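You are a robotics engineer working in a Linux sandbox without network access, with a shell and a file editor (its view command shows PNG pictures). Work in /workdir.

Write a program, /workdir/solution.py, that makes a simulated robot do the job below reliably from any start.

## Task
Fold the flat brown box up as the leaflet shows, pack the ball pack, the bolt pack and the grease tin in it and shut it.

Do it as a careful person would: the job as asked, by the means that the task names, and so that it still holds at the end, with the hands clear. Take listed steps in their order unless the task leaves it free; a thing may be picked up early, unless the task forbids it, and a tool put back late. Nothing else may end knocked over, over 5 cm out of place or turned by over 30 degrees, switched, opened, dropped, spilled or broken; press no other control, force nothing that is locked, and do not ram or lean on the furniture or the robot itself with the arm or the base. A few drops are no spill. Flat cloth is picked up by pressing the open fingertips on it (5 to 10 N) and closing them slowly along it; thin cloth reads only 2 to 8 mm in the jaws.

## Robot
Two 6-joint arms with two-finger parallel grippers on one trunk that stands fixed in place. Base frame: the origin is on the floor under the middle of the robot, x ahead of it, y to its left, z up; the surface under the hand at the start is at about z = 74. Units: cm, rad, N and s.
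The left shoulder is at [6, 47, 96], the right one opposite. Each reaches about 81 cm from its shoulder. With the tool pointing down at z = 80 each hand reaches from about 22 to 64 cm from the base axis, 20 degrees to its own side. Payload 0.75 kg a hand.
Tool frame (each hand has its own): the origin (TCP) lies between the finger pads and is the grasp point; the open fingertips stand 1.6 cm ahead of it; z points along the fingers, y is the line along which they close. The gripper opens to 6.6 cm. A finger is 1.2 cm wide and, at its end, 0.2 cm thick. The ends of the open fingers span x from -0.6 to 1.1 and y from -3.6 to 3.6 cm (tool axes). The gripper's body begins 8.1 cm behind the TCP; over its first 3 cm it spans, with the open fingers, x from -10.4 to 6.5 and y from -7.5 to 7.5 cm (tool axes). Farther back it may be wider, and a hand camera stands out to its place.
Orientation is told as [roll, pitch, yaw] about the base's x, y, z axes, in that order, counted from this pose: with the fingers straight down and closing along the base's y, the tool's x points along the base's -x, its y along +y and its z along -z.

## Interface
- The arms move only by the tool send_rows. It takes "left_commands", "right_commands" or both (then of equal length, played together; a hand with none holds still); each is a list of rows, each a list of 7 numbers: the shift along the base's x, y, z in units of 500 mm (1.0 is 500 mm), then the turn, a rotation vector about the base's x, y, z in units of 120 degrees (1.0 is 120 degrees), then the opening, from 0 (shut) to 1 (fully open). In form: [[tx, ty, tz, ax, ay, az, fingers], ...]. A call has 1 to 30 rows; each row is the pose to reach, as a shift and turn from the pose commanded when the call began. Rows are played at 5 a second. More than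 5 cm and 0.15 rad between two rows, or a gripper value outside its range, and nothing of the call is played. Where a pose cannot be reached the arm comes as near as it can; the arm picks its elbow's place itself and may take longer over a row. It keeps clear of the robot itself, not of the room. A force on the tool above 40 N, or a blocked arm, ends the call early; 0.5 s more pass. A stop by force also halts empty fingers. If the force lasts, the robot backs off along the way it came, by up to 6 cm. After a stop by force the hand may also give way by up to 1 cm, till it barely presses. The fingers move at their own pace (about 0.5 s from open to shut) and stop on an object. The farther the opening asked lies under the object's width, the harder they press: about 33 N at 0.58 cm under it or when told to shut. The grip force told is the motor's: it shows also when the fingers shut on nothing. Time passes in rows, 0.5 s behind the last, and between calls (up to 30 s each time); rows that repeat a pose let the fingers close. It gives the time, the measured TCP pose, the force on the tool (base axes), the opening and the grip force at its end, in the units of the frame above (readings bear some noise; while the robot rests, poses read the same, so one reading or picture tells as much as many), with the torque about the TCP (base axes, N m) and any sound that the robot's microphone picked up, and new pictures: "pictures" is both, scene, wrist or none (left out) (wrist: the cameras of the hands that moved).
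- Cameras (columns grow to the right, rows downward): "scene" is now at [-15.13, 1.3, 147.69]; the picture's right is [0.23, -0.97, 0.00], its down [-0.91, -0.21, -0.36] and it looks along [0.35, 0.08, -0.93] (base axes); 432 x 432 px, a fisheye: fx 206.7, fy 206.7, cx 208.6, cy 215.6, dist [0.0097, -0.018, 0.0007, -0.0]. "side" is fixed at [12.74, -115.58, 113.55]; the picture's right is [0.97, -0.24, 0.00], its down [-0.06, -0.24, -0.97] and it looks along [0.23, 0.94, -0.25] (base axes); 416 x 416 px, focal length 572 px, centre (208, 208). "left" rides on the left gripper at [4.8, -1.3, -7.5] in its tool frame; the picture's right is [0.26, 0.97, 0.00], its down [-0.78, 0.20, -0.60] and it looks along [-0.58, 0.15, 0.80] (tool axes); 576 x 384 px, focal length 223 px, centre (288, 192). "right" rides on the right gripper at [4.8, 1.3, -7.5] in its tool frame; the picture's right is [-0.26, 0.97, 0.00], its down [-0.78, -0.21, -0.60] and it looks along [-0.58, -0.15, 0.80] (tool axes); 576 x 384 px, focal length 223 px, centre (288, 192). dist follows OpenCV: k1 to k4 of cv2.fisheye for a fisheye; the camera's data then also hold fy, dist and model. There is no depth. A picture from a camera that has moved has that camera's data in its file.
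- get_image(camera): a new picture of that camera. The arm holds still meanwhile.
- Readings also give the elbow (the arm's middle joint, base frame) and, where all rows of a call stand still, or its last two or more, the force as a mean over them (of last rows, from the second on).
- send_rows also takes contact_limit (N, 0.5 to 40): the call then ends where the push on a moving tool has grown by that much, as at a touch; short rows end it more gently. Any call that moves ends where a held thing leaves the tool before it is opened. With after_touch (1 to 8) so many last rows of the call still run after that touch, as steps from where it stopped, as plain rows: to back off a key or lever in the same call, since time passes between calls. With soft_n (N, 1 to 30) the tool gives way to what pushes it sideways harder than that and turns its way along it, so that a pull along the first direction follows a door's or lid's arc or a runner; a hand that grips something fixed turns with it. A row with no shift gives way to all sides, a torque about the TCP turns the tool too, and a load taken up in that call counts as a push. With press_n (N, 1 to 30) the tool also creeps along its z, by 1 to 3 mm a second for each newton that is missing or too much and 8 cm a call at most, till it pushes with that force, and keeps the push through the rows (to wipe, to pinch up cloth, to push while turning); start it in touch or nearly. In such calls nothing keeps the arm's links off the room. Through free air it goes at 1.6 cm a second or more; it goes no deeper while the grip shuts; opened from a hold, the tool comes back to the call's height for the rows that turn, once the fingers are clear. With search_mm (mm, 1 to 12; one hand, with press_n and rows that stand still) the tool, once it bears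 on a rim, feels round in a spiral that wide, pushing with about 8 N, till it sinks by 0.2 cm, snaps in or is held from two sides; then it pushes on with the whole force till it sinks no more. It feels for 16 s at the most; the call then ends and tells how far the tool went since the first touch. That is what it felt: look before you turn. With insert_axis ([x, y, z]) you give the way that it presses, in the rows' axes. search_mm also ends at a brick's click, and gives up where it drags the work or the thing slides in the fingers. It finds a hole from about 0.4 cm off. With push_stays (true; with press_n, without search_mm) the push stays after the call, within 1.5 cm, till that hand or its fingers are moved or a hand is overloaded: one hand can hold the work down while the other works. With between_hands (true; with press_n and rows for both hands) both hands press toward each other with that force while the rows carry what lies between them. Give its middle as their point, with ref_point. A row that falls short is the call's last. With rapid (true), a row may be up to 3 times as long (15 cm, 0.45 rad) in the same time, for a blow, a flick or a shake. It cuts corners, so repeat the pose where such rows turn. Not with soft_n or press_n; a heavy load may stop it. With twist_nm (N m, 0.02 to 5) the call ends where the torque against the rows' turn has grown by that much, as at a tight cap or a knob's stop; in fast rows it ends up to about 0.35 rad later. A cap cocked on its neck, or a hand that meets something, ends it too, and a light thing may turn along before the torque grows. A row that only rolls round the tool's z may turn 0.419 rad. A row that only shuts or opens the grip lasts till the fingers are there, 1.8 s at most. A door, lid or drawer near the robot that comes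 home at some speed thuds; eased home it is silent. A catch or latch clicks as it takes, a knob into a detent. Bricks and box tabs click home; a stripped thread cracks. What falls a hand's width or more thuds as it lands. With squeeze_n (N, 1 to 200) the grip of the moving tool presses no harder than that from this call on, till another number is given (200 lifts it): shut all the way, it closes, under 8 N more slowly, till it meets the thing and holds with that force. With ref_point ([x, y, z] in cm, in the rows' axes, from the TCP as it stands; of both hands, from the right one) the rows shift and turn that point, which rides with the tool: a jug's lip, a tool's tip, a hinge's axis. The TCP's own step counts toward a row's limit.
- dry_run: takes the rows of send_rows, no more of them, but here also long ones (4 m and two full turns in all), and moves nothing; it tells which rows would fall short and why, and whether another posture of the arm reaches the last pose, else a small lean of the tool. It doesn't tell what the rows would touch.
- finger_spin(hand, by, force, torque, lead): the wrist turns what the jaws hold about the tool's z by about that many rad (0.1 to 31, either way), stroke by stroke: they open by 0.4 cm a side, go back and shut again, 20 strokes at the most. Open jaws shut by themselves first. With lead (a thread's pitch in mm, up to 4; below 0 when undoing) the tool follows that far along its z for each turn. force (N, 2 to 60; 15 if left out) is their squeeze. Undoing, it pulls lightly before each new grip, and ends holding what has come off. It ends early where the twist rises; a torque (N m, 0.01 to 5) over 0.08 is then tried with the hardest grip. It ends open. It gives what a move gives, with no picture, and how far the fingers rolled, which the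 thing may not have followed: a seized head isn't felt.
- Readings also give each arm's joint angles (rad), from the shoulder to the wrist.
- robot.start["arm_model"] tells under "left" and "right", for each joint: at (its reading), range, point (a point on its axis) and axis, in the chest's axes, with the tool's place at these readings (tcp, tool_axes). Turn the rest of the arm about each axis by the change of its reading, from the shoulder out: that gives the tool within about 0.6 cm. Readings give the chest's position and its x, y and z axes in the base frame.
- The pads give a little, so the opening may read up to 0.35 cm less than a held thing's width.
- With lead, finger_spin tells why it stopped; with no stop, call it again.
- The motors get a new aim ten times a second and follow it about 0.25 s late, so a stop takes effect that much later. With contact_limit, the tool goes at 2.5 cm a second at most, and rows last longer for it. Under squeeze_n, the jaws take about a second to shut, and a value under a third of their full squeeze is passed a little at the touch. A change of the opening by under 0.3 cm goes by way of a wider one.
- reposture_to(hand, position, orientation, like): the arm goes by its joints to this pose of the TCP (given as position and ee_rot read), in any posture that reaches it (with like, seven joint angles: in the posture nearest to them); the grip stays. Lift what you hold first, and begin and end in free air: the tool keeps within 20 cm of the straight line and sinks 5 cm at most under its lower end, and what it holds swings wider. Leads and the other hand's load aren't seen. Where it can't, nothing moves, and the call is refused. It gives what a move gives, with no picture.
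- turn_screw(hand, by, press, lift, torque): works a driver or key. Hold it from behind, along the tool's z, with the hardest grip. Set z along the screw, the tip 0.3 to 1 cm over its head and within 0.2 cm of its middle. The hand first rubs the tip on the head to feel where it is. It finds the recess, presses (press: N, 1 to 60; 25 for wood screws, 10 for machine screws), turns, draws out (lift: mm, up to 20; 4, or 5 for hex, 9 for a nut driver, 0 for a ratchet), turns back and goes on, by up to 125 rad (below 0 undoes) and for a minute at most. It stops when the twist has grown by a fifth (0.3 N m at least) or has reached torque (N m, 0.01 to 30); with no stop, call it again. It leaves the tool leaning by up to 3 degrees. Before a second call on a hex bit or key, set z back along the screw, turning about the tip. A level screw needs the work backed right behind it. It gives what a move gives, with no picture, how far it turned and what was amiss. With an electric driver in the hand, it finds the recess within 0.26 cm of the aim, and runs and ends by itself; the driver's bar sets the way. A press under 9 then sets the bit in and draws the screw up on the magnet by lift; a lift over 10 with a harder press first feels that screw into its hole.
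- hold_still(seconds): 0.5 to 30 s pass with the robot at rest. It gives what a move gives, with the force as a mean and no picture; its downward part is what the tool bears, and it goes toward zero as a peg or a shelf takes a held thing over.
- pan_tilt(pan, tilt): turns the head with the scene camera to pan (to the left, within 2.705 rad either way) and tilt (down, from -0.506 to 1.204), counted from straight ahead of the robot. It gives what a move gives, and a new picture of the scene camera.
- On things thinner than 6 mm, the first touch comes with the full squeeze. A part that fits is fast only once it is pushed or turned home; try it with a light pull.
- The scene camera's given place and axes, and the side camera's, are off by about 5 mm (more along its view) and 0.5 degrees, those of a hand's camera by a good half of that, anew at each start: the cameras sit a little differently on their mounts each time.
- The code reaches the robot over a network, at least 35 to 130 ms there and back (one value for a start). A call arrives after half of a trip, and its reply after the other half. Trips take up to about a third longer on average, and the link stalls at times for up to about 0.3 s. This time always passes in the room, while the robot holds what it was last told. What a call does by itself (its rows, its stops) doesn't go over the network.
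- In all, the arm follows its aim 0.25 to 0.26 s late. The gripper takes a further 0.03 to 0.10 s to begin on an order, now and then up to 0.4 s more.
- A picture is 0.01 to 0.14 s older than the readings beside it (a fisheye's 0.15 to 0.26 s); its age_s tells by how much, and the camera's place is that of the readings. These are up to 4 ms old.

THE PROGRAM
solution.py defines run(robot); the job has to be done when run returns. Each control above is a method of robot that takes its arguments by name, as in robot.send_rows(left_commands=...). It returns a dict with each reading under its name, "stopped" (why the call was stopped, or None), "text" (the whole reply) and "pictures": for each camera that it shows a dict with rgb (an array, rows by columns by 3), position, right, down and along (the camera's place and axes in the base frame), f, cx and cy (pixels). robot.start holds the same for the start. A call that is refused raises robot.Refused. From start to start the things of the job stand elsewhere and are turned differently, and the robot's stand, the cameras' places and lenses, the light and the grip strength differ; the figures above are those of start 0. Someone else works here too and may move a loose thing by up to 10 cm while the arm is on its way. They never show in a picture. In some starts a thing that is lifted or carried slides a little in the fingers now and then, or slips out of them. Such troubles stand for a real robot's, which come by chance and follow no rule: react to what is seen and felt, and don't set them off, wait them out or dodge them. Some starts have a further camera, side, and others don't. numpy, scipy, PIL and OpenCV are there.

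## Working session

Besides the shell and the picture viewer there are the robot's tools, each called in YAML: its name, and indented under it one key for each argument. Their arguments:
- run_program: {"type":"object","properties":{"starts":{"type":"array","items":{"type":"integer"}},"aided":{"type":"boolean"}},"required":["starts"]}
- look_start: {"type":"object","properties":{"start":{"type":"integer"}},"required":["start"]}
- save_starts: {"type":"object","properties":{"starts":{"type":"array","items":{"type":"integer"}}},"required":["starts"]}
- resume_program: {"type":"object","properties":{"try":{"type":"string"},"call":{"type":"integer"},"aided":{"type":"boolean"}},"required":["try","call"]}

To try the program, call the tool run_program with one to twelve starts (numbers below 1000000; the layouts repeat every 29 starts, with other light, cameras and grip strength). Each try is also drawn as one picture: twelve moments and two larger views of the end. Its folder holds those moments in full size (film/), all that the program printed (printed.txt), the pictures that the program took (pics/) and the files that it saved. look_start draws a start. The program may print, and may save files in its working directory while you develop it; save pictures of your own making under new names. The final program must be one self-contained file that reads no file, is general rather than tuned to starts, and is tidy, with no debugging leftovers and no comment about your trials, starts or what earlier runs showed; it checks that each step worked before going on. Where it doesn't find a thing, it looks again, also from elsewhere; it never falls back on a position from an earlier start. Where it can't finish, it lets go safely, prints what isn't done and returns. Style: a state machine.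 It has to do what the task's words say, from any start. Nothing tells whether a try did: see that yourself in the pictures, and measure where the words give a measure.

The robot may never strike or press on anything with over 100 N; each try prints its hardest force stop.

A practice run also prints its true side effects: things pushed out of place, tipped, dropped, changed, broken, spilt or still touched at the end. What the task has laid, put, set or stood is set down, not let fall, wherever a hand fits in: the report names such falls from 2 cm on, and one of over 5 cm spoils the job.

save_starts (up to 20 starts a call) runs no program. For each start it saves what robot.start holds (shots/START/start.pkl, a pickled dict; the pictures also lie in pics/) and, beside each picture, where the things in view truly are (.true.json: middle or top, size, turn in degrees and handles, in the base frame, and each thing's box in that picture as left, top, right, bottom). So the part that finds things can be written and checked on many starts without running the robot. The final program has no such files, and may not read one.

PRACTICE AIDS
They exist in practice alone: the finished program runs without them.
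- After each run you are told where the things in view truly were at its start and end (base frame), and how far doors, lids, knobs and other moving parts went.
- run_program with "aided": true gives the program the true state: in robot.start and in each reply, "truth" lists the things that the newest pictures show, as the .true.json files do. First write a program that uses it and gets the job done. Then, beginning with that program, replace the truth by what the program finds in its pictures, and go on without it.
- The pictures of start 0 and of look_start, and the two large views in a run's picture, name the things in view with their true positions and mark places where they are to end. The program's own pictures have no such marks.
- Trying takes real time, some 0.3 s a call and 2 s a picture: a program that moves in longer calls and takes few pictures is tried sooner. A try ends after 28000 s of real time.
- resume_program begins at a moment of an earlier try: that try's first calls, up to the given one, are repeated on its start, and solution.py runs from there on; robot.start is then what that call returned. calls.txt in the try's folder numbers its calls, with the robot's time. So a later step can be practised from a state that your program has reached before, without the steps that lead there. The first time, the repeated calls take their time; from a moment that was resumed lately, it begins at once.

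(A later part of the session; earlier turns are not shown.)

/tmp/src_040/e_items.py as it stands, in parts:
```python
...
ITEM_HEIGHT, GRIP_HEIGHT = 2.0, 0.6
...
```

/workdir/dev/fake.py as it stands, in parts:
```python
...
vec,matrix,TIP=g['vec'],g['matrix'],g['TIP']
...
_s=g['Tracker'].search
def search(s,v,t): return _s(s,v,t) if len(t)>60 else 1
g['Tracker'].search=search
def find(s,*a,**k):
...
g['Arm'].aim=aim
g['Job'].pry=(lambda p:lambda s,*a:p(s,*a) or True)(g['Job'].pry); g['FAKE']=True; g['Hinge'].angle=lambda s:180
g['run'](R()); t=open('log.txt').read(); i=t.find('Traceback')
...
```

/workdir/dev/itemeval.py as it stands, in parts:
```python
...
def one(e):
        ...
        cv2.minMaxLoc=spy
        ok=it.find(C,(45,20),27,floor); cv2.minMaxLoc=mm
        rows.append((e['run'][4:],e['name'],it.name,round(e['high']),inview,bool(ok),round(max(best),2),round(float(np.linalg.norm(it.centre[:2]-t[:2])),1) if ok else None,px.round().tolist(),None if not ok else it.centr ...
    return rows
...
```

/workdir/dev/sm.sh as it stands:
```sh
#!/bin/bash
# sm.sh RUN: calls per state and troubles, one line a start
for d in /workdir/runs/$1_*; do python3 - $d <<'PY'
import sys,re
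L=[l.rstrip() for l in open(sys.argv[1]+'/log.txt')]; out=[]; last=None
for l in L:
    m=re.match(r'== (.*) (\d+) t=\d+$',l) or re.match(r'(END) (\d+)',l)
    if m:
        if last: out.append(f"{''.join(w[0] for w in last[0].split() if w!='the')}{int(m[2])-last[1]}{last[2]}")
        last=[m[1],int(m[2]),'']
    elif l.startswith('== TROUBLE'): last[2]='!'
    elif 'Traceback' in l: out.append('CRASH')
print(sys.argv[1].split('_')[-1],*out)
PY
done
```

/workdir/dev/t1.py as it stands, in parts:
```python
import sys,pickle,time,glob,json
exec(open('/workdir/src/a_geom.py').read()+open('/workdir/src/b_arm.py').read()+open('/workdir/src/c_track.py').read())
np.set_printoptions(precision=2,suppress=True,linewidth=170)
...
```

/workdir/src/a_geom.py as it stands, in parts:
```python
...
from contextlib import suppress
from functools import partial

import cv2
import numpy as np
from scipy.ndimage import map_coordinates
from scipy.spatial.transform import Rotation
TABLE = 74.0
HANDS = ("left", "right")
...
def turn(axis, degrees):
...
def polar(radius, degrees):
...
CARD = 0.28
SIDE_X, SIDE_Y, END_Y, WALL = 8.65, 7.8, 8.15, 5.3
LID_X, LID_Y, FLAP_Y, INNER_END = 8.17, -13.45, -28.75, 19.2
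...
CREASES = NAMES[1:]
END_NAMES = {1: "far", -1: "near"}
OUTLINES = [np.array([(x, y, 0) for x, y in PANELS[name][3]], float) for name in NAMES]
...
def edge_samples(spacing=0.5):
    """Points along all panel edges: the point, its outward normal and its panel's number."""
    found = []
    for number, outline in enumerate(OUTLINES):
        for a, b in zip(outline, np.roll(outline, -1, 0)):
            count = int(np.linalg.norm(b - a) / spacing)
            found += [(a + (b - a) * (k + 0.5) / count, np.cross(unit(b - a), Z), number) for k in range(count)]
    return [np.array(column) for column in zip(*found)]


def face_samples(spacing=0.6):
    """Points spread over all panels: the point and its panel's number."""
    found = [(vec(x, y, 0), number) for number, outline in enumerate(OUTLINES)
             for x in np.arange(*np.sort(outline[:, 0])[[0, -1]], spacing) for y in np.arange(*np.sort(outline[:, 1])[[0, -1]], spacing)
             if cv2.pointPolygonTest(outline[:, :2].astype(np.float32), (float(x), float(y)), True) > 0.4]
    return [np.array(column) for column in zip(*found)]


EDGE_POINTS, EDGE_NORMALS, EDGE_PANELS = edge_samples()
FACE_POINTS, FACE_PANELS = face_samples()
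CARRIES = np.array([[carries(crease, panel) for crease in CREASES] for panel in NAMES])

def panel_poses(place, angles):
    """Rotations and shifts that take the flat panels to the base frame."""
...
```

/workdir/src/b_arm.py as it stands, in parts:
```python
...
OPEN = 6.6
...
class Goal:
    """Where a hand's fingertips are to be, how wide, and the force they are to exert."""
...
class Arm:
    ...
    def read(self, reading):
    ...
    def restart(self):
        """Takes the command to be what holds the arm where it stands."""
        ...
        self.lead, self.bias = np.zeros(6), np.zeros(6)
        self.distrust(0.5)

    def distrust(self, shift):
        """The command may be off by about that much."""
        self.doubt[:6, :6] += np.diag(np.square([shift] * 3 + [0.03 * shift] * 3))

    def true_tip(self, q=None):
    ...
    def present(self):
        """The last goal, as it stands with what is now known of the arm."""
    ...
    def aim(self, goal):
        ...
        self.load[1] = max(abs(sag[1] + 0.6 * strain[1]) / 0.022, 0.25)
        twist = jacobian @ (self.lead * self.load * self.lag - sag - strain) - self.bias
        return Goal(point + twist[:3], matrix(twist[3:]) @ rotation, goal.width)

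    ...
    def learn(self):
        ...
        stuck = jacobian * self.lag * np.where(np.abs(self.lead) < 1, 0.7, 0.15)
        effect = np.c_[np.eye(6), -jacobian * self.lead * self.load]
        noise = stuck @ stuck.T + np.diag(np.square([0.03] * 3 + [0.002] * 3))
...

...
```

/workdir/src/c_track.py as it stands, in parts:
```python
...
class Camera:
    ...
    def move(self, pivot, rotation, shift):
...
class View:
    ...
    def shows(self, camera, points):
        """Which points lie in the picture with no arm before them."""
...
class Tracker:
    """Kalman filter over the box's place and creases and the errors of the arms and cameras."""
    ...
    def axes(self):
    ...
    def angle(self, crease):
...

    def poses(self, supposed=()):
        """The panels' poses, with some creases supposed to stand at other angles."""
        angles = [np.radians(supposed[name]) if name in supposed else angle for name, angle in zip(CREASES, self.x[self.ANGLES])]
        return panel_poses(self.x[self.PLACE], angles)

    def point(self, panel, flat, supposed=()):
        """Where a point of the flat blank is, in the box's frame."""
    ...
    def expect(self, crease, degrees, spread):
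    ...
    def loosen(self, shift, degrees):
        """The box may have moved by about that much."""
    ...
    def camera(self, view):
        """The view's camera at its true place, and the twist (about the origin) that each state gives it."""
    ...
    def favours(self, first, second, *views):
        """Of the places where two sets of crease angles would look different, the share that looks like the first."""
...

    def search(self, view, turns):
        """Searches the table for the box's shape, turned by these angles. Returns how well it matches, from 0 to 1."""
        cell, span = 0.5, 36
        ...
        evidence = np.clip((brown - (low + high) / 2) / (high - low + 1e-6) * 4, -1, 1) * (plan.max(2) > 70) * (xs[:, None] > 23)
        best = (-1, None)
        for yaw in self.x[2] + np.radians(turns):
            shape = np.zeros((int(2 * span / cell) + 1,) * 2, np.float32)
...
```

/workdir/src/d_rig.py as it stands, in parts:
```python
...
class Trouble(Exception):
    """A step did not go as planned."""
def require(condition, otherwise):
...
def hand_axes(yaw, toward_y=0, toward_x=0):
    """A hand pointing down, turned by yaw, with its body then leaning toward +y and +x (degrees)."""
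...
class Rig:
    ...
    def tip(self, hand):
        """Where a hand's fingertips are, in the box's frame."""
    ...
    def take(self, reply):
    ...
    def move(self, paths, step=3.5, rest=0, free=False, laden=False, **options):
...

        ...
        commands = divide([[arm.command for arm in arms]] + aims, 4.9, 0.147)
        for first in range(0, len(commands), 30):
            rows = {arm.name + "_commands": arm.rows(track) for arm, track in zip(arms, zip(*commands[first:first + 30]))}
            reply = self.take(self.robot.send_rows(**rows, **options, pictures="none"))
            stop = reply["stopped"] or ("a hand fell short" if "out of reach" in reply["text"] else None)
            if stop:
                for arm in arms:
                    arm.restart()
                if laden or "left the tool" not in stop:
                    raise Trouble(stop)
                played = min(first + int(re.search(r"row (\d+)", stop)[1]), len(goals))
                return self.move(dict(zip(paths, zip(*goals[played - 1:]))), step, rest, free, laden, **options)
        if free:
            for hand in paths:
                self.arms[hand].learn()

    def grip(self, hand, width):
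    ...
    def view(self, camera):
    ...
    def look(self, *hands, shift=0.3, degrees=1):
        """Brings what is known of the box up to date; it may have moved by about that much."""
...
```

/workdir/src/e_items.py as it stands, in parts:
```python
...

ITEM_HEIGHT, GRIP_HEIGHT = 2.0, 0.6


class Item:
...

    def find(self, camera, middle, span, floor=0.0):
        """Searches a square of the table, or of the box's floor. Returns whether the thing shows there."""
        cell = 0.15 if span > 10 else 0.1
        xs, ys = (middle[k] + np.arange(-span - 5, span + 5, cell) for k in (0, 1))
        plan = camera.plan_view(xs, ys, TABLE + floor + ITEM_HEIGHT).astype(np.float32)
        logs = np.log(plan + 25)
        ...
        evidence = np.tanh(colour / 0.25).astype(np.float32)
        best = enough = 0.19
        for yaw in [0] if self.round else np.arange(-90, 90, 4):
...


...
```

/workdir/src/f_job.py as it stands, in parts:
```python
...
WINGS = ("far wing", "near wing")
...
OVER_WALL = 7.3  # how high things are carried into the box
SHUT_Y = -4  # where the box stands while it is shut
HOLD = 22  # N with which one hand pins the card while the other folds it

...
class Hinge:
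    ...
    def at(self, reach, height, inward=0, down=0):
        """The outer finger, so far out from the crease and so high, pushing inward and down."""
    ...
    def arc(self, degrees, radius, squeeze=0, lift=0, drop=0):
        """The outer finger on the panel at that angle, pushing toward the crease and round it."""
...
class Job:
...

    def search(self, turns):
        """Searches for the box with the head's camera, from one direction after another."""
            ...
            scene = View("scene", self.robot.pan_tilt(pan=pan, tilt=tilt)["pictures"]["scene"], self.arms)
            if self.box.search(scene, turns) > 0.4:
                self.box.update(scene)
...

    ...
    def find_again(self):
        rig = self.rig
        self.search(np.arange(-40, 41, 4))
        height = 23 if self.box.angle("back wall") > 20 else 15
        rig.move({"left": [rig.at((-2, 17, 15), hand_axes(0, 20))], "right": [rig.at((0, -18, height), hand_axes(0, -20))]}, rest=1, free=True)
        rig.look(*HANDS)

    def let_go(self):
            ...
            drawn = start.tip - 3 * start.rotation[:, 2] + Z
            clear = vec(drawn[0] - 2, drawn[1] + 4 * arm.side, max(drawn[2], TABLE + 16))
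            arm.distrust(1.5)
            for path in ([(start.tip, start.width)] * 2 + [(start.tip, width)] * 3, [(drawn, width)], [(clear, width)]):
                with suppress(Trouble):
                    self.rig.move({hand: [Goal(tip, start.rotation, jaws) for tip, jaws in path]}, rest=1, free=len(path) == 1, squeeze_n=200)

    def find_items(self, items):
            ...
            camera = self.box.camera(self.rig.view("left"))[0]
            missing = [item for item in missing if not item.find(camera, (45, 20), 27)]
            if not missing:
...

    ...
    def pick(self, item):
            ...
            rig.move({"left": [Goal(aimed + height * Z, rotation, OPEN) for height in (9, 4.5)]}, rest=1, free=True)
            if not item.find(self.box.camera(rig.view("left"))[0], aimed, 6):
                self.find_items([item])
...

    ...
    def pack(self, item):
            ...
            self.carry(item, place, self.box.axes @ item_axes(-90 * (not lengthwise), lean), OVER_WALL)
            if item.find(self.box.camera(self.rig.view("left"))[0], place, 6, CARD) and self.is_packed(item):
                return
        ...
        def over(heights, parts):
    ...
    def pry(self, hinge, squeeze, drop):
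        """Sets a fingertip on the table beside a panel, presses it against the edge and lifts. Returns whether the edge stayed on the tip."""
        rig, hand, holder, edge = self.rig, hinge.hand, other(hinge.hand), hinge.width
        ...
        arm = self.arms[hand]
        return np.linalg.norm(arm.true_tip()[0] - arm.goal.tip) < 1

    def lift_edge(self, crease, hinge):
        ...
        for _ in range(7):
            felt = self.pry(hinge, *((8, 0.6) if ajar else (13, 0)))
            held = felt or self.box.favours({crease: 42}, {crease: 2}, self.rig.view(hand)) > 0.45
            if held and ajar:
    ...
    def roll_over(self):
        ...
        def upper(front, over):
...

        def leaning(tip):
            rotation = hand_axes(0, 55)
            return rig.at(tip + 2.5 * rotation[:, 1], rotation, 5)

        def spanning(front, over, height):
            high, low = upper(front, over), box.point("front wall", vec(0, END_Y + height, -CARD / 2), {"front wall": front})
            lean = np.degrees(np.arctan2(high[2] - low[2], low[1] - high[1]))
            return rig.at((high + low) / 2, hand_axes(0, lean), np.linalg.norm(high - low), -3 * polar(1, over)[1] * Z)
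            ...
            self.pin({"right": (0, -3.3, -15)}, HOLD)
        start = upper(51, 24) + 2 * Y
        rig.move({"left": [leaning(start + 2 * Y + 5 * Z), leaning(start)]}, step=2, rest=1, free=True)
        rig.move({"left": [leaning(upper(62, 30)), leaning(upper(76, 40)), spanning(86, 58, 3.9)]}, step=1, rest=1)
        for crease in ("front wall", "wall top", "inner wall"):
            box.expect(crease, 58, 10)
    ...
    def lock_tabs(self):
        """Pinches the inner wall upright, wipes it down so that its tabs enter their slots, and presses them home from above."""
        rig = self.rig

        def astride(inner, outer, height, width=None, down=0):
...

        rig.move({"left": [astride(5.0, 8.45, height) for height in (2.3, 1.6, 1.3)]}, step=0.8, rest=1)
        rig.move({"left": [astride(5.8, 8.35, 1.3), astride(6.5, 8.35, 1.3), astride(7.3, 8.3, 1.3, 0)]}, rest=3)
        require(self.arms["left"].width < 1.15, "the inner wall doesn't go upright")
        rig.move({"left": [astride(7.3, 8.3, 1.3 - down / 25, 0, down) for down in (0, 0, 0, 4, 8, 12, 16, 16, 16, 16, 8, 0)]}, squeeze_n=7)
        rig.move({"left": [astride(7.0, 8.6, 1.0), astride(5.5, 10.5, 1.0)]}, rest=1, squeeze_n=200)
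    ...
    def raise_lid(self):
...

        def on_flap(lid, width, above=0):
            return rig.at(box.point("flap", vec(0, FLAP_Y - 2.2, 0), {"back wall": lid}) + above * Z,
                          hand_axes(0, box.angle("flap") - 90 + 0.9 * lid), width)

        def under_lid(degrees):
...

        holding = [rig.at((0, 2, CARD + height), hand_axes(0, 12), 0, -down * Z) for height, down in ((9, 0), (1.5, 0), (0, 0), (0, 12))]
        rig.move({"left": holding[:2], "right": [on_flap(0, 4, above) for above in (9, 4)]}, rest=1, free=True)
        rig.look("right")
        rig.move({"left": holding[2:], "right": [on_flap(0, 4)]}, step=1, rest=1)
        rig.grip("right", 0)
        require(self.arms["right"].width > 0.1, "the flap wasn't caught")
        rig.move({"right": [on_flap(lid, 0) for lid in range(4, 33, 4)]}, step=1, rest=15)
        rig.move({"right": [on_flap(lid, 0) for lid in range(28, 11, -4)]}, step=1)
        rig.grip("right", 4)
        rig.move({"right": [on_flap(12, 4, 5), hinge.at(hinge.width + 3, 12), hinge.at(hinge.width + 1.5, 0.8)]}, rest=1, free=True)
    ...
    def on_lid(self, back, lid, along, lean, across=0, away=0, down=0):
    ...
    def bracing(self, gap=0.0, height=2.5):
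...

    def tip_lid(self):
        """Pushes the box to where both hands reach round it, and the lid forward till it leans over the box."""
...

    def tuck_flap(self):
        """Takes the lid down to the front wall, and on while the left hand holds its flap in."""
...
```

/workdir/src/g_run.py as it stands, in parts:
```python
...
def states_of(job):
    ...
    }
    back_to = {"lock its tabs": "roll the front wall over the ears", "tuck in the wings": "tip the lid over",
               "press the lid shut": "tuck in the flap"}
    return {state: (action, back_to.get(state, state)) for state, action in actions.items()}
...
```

```bash
cd /workdir && cp -r src /tmp/src_041
python3 - <<'EOF'
def sub(f,a,b,n=1):
    s=open('src/'+f).read(); assert s.count(a)>=1,(f,a); assert n!=1 or s.count(a)==1,(f,a,s.count(a)); open('src/'+f,'w').write(s.replace(a,b))
# A: bias in the tool frame
sub('b_arm.py',"""        twist = jacobian @ (self.lead * self.load * self.lag - sag - strain) - self.bias
""","""        twist = jacobian @ (self.lead * self.load * self.lag - sag - strain) - np.r_[self.bias[:3], rotation @ self.bias[3:]]
""")
sub('b_arm.py',"effect = np.c_[np.eye(6), -jacobian","effect = np.c_[block_diag(np.eye(3), rotation), -jacobian")
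sub('a_geom.py',"from scipy.ndimage","from scipy.linalg import block_diag\nfrom scipy.ndimage")
sub('d_rig.py',"""        for first in range(0, len(commands), 30):
            rows = {arm.name + "_commands": arm.rows(track) for arm, track in zip(arms, zip(*commands[first:first + 30]))}
            reply = self.take(self.robot.send_rows(**rows, **options, pictures="none"))
            stop = reply["stopped"] or ("a hand fell short" if "out of reach" in reply["text"] else None)
            if stop:
                for arm in arms:
                    arm.restart()
                if laden or "left the tool" not in stop:
                    raise Trouble(stop)
                played = min(first + int(re.search(r"row (\\d+)", stop)[1]), len(goals))
                return self.move(dict(zip(paths, zip(*goals[played - 1:]))), step, rest, free, laden, **options)
        if free:
""","""        shortfalls = []
        for first in range(0, len(commands), 30):
            rows = {arm.name + "_commands": arm.rows(track) for arm, track in zip(arms, zip(*commands[first:first + 30]))}
            reply = self.take(self.robot.send_rows(**rows, **options, pictures="none"))
            shortfalls += map(float, re.findall(r"short by ([\\d.]+) cm", reply["text"]))
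            if stop := reply["stopped"]:
                pushing = {hand: [arm.present()] for hand, arm in self.arms.items() if arm.goal.push.any()}
                for arm in self.arms.values():
                    arm.restart()
                require("left the tool" in stop and not laden, stop)
                played = min(first + int(re.search(r"row (\\d+)", stop)[1]), len(goals))
                return self.move(pushing | dict(zip(paths, zip(*goals[played - 1:]))), step, rest, free and not pushing, **options)
        require(max(shortfalls, default=0) < 1.5, "a hand fell short")
        if free and not shortfalls:
""")
# finder
sub('e_items.py','''    def find(self, camera, middle, span, floor=0.0):
        """Searches a square of the table, or of the box's floor. Returns whether the thing shows there."""
        cell = 0.15 if span > 10 else 0.1
        xs, ys = (middle[k] + np.arange(-span - 5, span + 5, cell) for k in (0, 1))
''','''    def find(self, camera, near=None, floor=0.0):
        """Searches the table or the box's floor, near a point or all over. Returns whether the thing shows there."""
        bounds, cell, enough = (WITHIN_REACH, 0.15, 0.26) if near is None else (near[:2, None] + (-6, 6), 0.1, 0.2)
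        xs, ys = (np.arange(low - 5, high + 5, cell) for low, high in bounds)
''')
sub('e_items.py',"best = enough = 0.19","best = enough")
sub('e_items.py',"ITEM_HEIGHT, GRIP_HEIGHT = 2.0, 0.6\n","ITEM_HEIGHT, GRIP_HEIGHT = 2.0, 0.6\nWITHIN_REACH = ((20, 65), (-7, 47))  # of the left hand, in x and y\n")
sub('f_job.py',"item.find(camera, (45, 20), 27)","item.find(camera)")
sub('f_job.py','[0], aimed, 6):','[0], aimed):')
sub('f_job.py','place, 6, CARD)','place, CARD)')
# search over stands of the lid
sub('c_track.py','''    def search(self, view, turns):
        """Searches the table for the box's shape, turned by these angles. Returns how well it matches, from 0 to 1."""''',
'''    def search(self, view, turns, stands):
        """Searches the table for the box's shape, turned by these angles and with its creases in one of these stands. Returns whether it shows."""''')
s=open('src/c_track.py').read(); i=s.index("        best = (-1, None)\n")
s=s[:i]+'''        found = []
        for stand, yaw in product(stands, self.x[2] + np.radians(turns)):
            shape = np.zeros((int(2 * span / cell) + 1,) * 2, np.float32)
            for rotation, shift, outline in zip(*panel_poses((*self.x[:2], yaw), self.angles(stand)), OUTLINES):
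                rays = outline @ rotation.T + shift - camera.eye
                shadow = camera.eye + rays * (TABLE + CARD / 2 - camera.eye[2]) / rays[:, 2:]
                cv2.fillConvexPoly(shape, np.round(((shadow - self.origin)[:, 1::-1] + span) / cell).astype(np.int32), 1)
            shape = 2 * shape - cv2.dilate(shape, np.ones((9, 9), np.uint8))
            _, score, _, (column, row) = cv2.minMaxLoc(cv2.matchTemplate(evidence.astype(np.float32), shape, cv2.TM_CCORR))
            found.append((score / np.abs(shape).sum(), (xs[row] + span, ys[column] + span, yaw), stand))
        score, place, stand = max(found, key=lambda match: match[0])
        if score > 0.4:
            self.x[self.PLACE] = place
            self.loosen(1.0, 3)
            for crease, degrees in stand.items():
                self.expect(crease, degrees, 7)
        return score > 0.4

'''
open('src/c_track.py','w').write(s)
sub('c_track.py','''    def poses(self, supposed=()):
        """The panels' poses, with some creases supposed to stand at other angles."""
        angles = [np.radians(supposed[name]) if name in supposed else angle for name, angle in zip(CREASES, self.x[self.ANGLES])]
        return panel_poses(self.x[self.PLACE], angles)
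''','''    def angles(self, supposed):
        """All creases' angles in radians, with some supposed to stand otherwise."""
        return [np.radians(supposed[name]) if name in supposed else angle for name, angle in zip(CREASES, self.x[self.ANGLES])]

    def poses(self, supposed=()):
        return panel_poses(self.x[self.PLACE], self.angles(supposed))
''')
sub('a_geom.py',"from functools import partial\n","from functools import partial\nfrom itertools import product\n")
sub('f_job.py',"def search(self, turns):","def search(self, turns, stands=({},)):")
sub('f_job.py',"if self.box.search(scene, turns) > 0.4:","if self.box.search(scene, turns, stands):")
sub('f_job.py','''        rig = self.rig
        self.search(np.arange(-40, 41, 4))
        height = 23 if self.box.angle("back wall") > 20 else 15
        rig.move({"left": [rig.at((-2, 17, 15), hand_axes(0, 20))], "right": [rig.at((0, -18, height), hand_axes(0, -20))]}, rest=1, free=True)
        rig.look(*HANDS)
''','''        raised = self.box.angle("back wall") > 20
        self.search(np.arange(-60, 61, 4), LID_STANDS if raised else [{}])
        offsets = {"left": (-2, 17, 20 if raised else 15), "right": (0, -18, 24 if raised else 15)}
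        self.rig.move({hand: [Goal(self.box.origin + offsets[hand], hand_axes(0, 20 * arm.side), OPEN)] for hand, arm in self.arms.items()},
                      rest=1, free=True)
        self.rig.look(*HANDS)
''')
sub('f_job.py','''SHUT_Y = -4  # where the box stands while it is shut
''','''SHUT_PLACE = (37.5, -4, 0)  # where both hands reach round the box to shut it
LID_STANDS = [{"back wall": back, "lid": lid, **dict.fromkeys(WINGS, 88 if lid > 40 else 60)}
              for back, lid in ((40, 3), (45, 17), (60, 22), (85, 25), (90, 50), (90, 62), (90, 75), (90, 90))]
''')
sub('f_job.py','''            clear = vec(drawn[0] - 2, drawn[1] + 4 * arm.side, max(drawn[2], TABLE + 16))
            arm.distrust(1.5)
            for path in ([(start.tip, start.width)] * 2 + [(start.tip, width)] * 3, [(drawn, width)], [(clear, width)]):
''','''            raised = vec(*drawn[:2], max(drawn[2], TABLE + 9))
            clear = vec(drawn[0] - 2, drawn[1] + 4 * arm.side, max(drawn[2], TABLE + 16))
            for path in ([(start.tip, start.width)] * 2 + [(start.tip, width)] * 3, [(drawn, width), (raised, width)], [(clear, width)]):
''')
sub('b_arm.py','''        self.distrust(0.5)

    def distrust(self, shift):
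        """The command may be off by about that much."""
        self.doubt[:6, :6] += np.diag(np.square([shift] * 3 + [0.03 * shift] * 3))
''','''        self.doubt[:6, :6] += np.diag(np.square([0.6] * 3 + [0.02] * 3))
''')
# pry
sub('f_job.py',"and lifts. Returns whether the edge stayed on the tip.","and lifts. Returns how far the tip ends off its arc.")
sub('f_job.py',"arm.goal.tip) < 1\n","arm.goal.tip)\n")
sub('f_job.py',"""            felt = self.pry(hinge, *((8, 0.6) if ajar else (13, 0)))
            held = felt or self.box""","""            miss = self.pry(hinge, *((8, 0.6) if ajar else (13, 0)))
            held = miss < 1.15 or miss < 2.7 and self.box""")
# roll-over retry, tabs
sub('f_job.py','''        start = upper(51, 24) + 2 * Y
        rig.move({"left": [leaning(start + 2 * Y + 5 * Z), leaning(start)]}, step=2, rest=1, free=True)
        rig.move({"left": [leaning(upper(62, 30)), leaning(upper(76, 40)), spanning(86, 58, 3.9)]}, step=1, rest=1)
''','''        if box.angle("wall top") + box.angle("inner wall") < 60:
            path = [leaning(upper(51, 24) + 2 * Y), leaning(upper(62, 30)), leaning(upper(76, 40)), spanning(86, 58, 3.9)]
        else:
            path = [backing(45, 2.5), backing(50), backing(65), backing(80)]
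        rig.move({"left": [Goal(path[0].tip + 2 * Y + 5 * Z, path[0].rotation, path[0].width), path[0]]}, step=2, rest=1, free=True)
        rig.move({"left": path[1:]}, step=1, rest=1)
''')
sub('f_job.py','''        def spanning(front, over, height):
            high, low = upper(front, over), box.point("front wall", vec(0, END_Y + height, -CARD / 2), {"front wall": front})
''','''        def backing(front, gap=0):
            rotation = hand_axes(0, 55)
            return rig.at(lower(front, 3.4) + gap * Y - OPEN / 2 * rotation[:, 1], rotation)

        def spanning(front, over, height):
            high, low = upper(front, over), lower(front, height)
''')
sub('f_job.py','''        def leaning(tip):
''','''        def lower(front, height):
            return box.point("front wall", vec(0, END_Y + height, -CARD / 2), {"front wall": front})

        def leaning(tip):
''')
sub('f_job.py','''        rig.move({"left": [astride(5.0, 8.45, height) for height in (2.3, 1.6, 1.3)]}, step=0.8, rest=1)
        rig.move({"left": [astride(5.8, 8.35, 1.3), astride(6.5, 8.35, 1.3), astride(7.3, 8.3, 1.3, 0)]}, rest=3)
        require(self.arms["left"].width < 1.15, "the inner wall doesn't go upright")
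        rig.move({"left": [astride(7.3, 8.3, 1.3 - down / 25, 0, down)''','''        rig.move({"left": [astride(5.0, 8.45, height) for height in (2.3, 1.6, 1.0)]}, step=0.8, rest=1)
        for _ in range(6):
            rig.move({"left": [astride(8.35 - part * arm.width, 8.35, 1.0) for part in (0.75, 0.55)] + [astride(7.3, 8.3, 1.0, 0)]}, rest=3)
            if arm.width < 1.1:
                break
            rig.move({"left": [astride(7.6 - arm.width, 8.45, height) for height in (1.0, 1.0, 0.7)]}, rest=2)
        require(arm.width < 1.1, "the inner wall doesn't go upright")
        rig.move({"left": [astride(7.3, 8.3, 1.1 - down / 30, 0, down)''')
sub('f_job.py','''and presses them home from above."""
        rig = self.rig
''','''and presses them home from above."""
        rig, arm = self.rig, self.arms["left"]
''')
# lid lift with a pull
sub('f_job.py','''        def on_flap(lid, width, above=0):
            return rig.at(box.point("flap", vec(0, FLAP_Y - 2.2, 0), {"back wall": lid}) + above * Z,
                          hand_axes(0, box.angle("flap") - 90 + 0.9 * lid), width)
''','''        def on_flap(back, width, above=0, pull=0):
            lid = box.angle("lid") * (1 - pull / 7)
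            return rig.at(box.point("flap", vec(0, FLAP_Y - 2.2, 0), {"back wall": back, "lid": lid}) + above * Z,
                          hand_axes(0, box.angle("flap") - 90 + 0.8 * back + lid), width, vec(0, *polar(pull, 180 - back)))
''')
sub('f_job.py','''for height, down in ((9, 0), (1.5, 0), (0, 0), (0, 12))]
        rig.move({"left": holding[:2], "right": [on_flap(0, 4, above) for above in (9, 4)]}, rest=1, free=True)
        rig.look("right")
        rig.move({"left": holding[2:], "right": [on_flap(0, 4)]}, step=1, rest=1)
''','''for height, down in ((9, 0), (1.5, 0), (0, 0), (0, 14))]
        rig.move({"left": holding[:2], "right": [on_flap(box.angle("back wall"), 4, above) for above in (9, 4)]}, rest=1, free=True)
        rig.look("right")
        start = box.angle("back wall")
        rig.move({"left": holding[2:], "right": [on_flap(start, 4)]}, step=1, rest=1)
''')
sub('f_job.py','''        rig.move({"right": [on_flap(lid, 0) for lid in range(4, 33, 4)]}, step=1, rest=15)
        rig.move({"right": [on_flap(lid, 0) for lid in range(28, 11, -4)]}, step=1)
''','''        rig.move({"right": [on_flap(back, 0, 0, min(2 * k, 7)) for k, back in enumerate(np.linspace(start, 34, 10))]}, step=1, rest=15)
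        box.expect("lid", box.angle("lid") / 2, 3)
        rig.move({"right": [on_flap(back, 0, 0, pull) for back, pull in ((29, 5), (24, 3), (20, 1), (16, 0), (12, 0))]}, step=1)
''')
# shutting
s=open('src/f_job.py').read(); i=s.index("    def tip_lid(self):"); k=s.index("    def tuck_flap(self):")
s=s[:i]+'''    def place_box(self):
        """Takes the open box by its front wall to where it is shut."""
        rig = self.rig

        def astride(height, width):
            return rig.at((0, 7.8, height), hand_axes(0, 3), width)

        rig.move({"left": [astride(12, 4), astride(7.5, 4)]}, rest=1, free=True)
        rig.look("left")
        rig.move({"left": [astride(3.3, 4)]}, step=1.2, rest=1)
        rig.grip("left", 0)
        require(self.arms["left"].width > 0.5, "the front wall wasn't caught")
        self.box.x[Tracker.PLACE] = SHUT_PLACE
        rig.move({"left": [astride(3.3, 0)]}, step=1.5, rest=1)
        rig.grip("left", 4)
        rig.move({"left": [astride(8.5, 4)]}, step=2)

    def tip_lid(self):
        """Pushes the lid forward till it leans over the box, while the left hand keeps the box from sliding."""
        rig, box = self.rig, self.box
        if box.angle("back wall") < 70:
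            self.place_box()
        rig.move({"left": [self.bracing(3, 9), self.bracing(2)]}, rest=1, free=True)
        back, lid = self.see_lid((box.angle("back wall"), 4), (box.angle("lid"), 4))
        stages = [stage for stage in ((40, 2, 13.3), (55, 7, 13.3), (70, 11, 13), (80, 13, 12), (88, 16, 11), (90, 31, 10))
                  if stage[0] + stage[1] > back + lid] or [(back, lid, 10)]
        rig.move({"left": [self.bracing()],
                  "right": [self.on_lid(back, lid, stages[0][2] + beyond, lean, 7.5, away) for beyond, lean, away in ((9.5, -50, 1), (6, -58, 4), (0, -58, 3))]},
                 rest=1, free=True)
        rig.move({"right": [self.on_lid(*stage, -58, 7.5) for stage in stages]}, step=1.5, rest=10, free=True)
        box.expect("back wall", 90, 2)
        box.expect("lid", stages[-1][1] - 2, 3)

    def wings_inside(self, *views):
        return all(self.box.favours({wing: 88}, {wing: 45}, *views) > 0.35 for wing in WINGS)

    def tuck_wings(self):
        """Both hands pinch the wings in and take the lid down by them till they are inside the side walls."""
        rig, box = self.rig, self.box

        def on_wing(s, lid, fold, depth):
            wing = END_NAMES[s] + " wing"
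            return box.point(wing, vec(s * (LID_X + depth), LID_Y - 10, -CARD / 2), {"lid": lid, wing: fold})

        def spanning(lid, fold, push=0):
            drop = polar(3.1, fold)[1] + 0.35 + min(push, 4) / 7
            tilt = turn(vec(0, *polar(1, 90 - lid)), np.degrees(np.arcsin(drop / OPEN)))
            return rig.at(on_wing(1, lid, fold, 3.1) - OPEN / 2 * tilt @ X, tilt @ hand_axes(-90, -60), OPEN, -push * X)

        def poking(lid, fold, push=0, away=0):
            return rig.at(on_wing(-1, lid, fold, 3.4) + vec(-0.43 - 0.6 * away, 0, away), hand_axes(0, 10, -34), 0, push * X)

        def pinch(*stages):
            """Returns how much farther apart the hands end than they should."""
            rig.move({"right": [spanning(*stage) for stage in stages], "left": [poking(*stage) for stage in stages]}, step=0.5, rest=1)
            return sum(-arm.side * (arm.true_tip()[0] - arm.goal.tip) @ box.axes[:, 0] for arm in self.arms.values())

        around = [self.bracing(3, 9), rig.at((-12, 14, 16), hand_axes(-45, 8, -3), 0)]
        rig.move({"left": around + [poking(box.angle("lid"), 40, 0, away) for away in (4, 1.5)]}, rest=1, free=True)
        start = self.see_lid((90, 2), (box.angle("lid"), 4))[1]
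        lid = min(start, 30)
        gap = pinch((start, 40), (start, 56), (start, 70, 2), (lid, 85, 3), (lid, 108, 4))
        for push in (4, 6.5, 9, 12):
            if push > 4:
                gap = pinch((lid, 108, push))
            if gap < 0.45:
                break
        require(gap < 0.45, "the wings don't fold in")
        gap = pinch(*[(lid, 108, push) for lid in (34, 40, 50, 60)])
        rig.move({"right": [spanning(59, 85), self.on_lid(90, 56, 9.5, -52, 7.5, 0.5)],
                  "left": [poking(59, 85), poking(56, 60, 0, 2)]}, step=1, rest=1, free=True)
        self.see_lid((89, 2), (54, 5), **dict.fromkeys(WINGS, (88, 2)))
        views = [rig.view("right")]
        rig.move({"left": [poking(56, 60, 0, 6)] + around[::-1] + [self.bracing(2), self.bracing()]}, rest=1, free=True)
        require(gap < 1.1 and self.wings_inside(*views, rig.view("left"), rig.view("scene")), "the wings aren't inside the side walls")

'''+s[k:]
open('src/f_job.py','w').write(s)
sub('g_run.py','''    back_to = {"lock its tabs": "roll the front wall over the ears", "tuck in the wings": "tip the lid over",
               "press the lid shut": "tuck in the flap"}''','''    back_to = {"lock its tabs": "roll the front wall over the ears", "tuck in the wings": "tip the lid over",
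               "press the lid shut": "tuck in the flap"}''')
EOF
sed -i "s/lambda s,\*a:p(s,\*a) or True/lambda s,*a:0*p(s,*a)/; s/def search(s,v,t): return _s(s,v,t) if len(t)>60 else 1/def search(s,v,t,st): return _s(s,v,t,st) if len(t)>60 else 1/" dev/fake.py; sed -i 's/it.find(C,(45,20),27,floor)/it.find(C,None,floor)/' dev/itemeval.py; python3 dev/mk.py dev/full.py && python3 dev/fake.py 2 | tail -12 | cut -c1-250
```

```text
The box is folded, packed and shut.
 == find the box 0 t=0; == clear the way 8 t=12; == fold up the far side 36 t=57;  gap=1.7
== fold up the near side 61 t=105;  left box far side=1.3 right q5=22.0 gap=1.3
== fold in the back ears 86 t=150; == clear the way again 111 t=213; == fold in the front ears 113 t=216; == fold up the front wall 147 t=288;  gap=2.4
== roll the front wall over the ears 165 t=330;  left box inner wall=1.4
== lock its tabs 170 t=342; == fold the far wing 189 t=377;  left box near back ear=1.2
== fold the near wing 223 t=436;  left box far back ear=1.2 right q5=17.0 gap=1.7
== fold the flap 248 t=482;  left box near back ear=1.3 gap=1.0
== raise the lid 273 t=529; == pack the ball pack 297 t=587; == pack the bolt pack 309 t=609; == pack the grease tin 321 t=631; == tip the lid over 333 t=651;  right box lid=0.8 right box flap=0.1 right box far wing=0.2
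== tuck in the wings 346 t=682;  left box near wing=1.2 right box far wing=1.5
== tuck in the flap 358 t=705; == press the lid shut 366 t=720;  gap=2.5
== take the hands away 373 t=737; END 374 t=742 est[37.5 -4.0] 0.0 FS=90 NS=90 FFE=90 NFE=90 F;
```

```bash
cd /workdir; ls; ls src dev runs | head -120; wc -l src/*
```

```text
dev
pics
runs
sheet.py
shots
solution.py
src
start0
tools.py
v
dev:
base.py
box.py
clear.py
e1.py
e10.py
e11.py
e12.py
e13.py
e14.py
e15.py
e16.py
e17.py
e18.py
e19.py
e2.py
e20.py
e3.py
e4.py
e5.py
e6.py
e7.py
e8.py
e9.py
fake.py
flatfit.py
full.py
harness.py
hid.py
itemeval.py
items_sheet.py
itemset.py
kin.py
lagfit.py
lg.sh
lt.sh
mk.py
ov.py
pic.py
pry.py
sm.sh
t1.py
t2.py

runs:
002_start0
003_start10
004_start0
005_start10
006_start10
007_start10
008_start10
009_start10
010_start10
011_start10
012_start10
013_start2
014_start2
015_start2
016_start10
016_start13
016_start2
017_start2
018_start2
019_start2
020_start2
021_start10
021_start2
022_start2
023_start10
023_start13
023_start2
023_start5
024_start10
025_start13
026_start13
027_start10
028_start10
028_start13
028_start2
028_start5
029_start10
029_start2
029_start5
030_start2
031_start2
032_start2
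033_start2
034_start2
035_start2
036_start2
037_start2
038_start2
039_start2
040_start2
041_start0
041_start1
041_start3
041_start4
041_start6
041_start7
041_start8
041_start9

src:
a_geom.py
b_arm.py
c_track.py
d_rig.py
e_items.py
f_job.py
g_run.py
  149 src/a_geom.py
  141 src/b_arm.py
  318 src/c_track.py
  108 src/d_rig.py
   82 src/e_items.py
  612 src/f_job.py
   56 src/g_run.py
 1466 total
```

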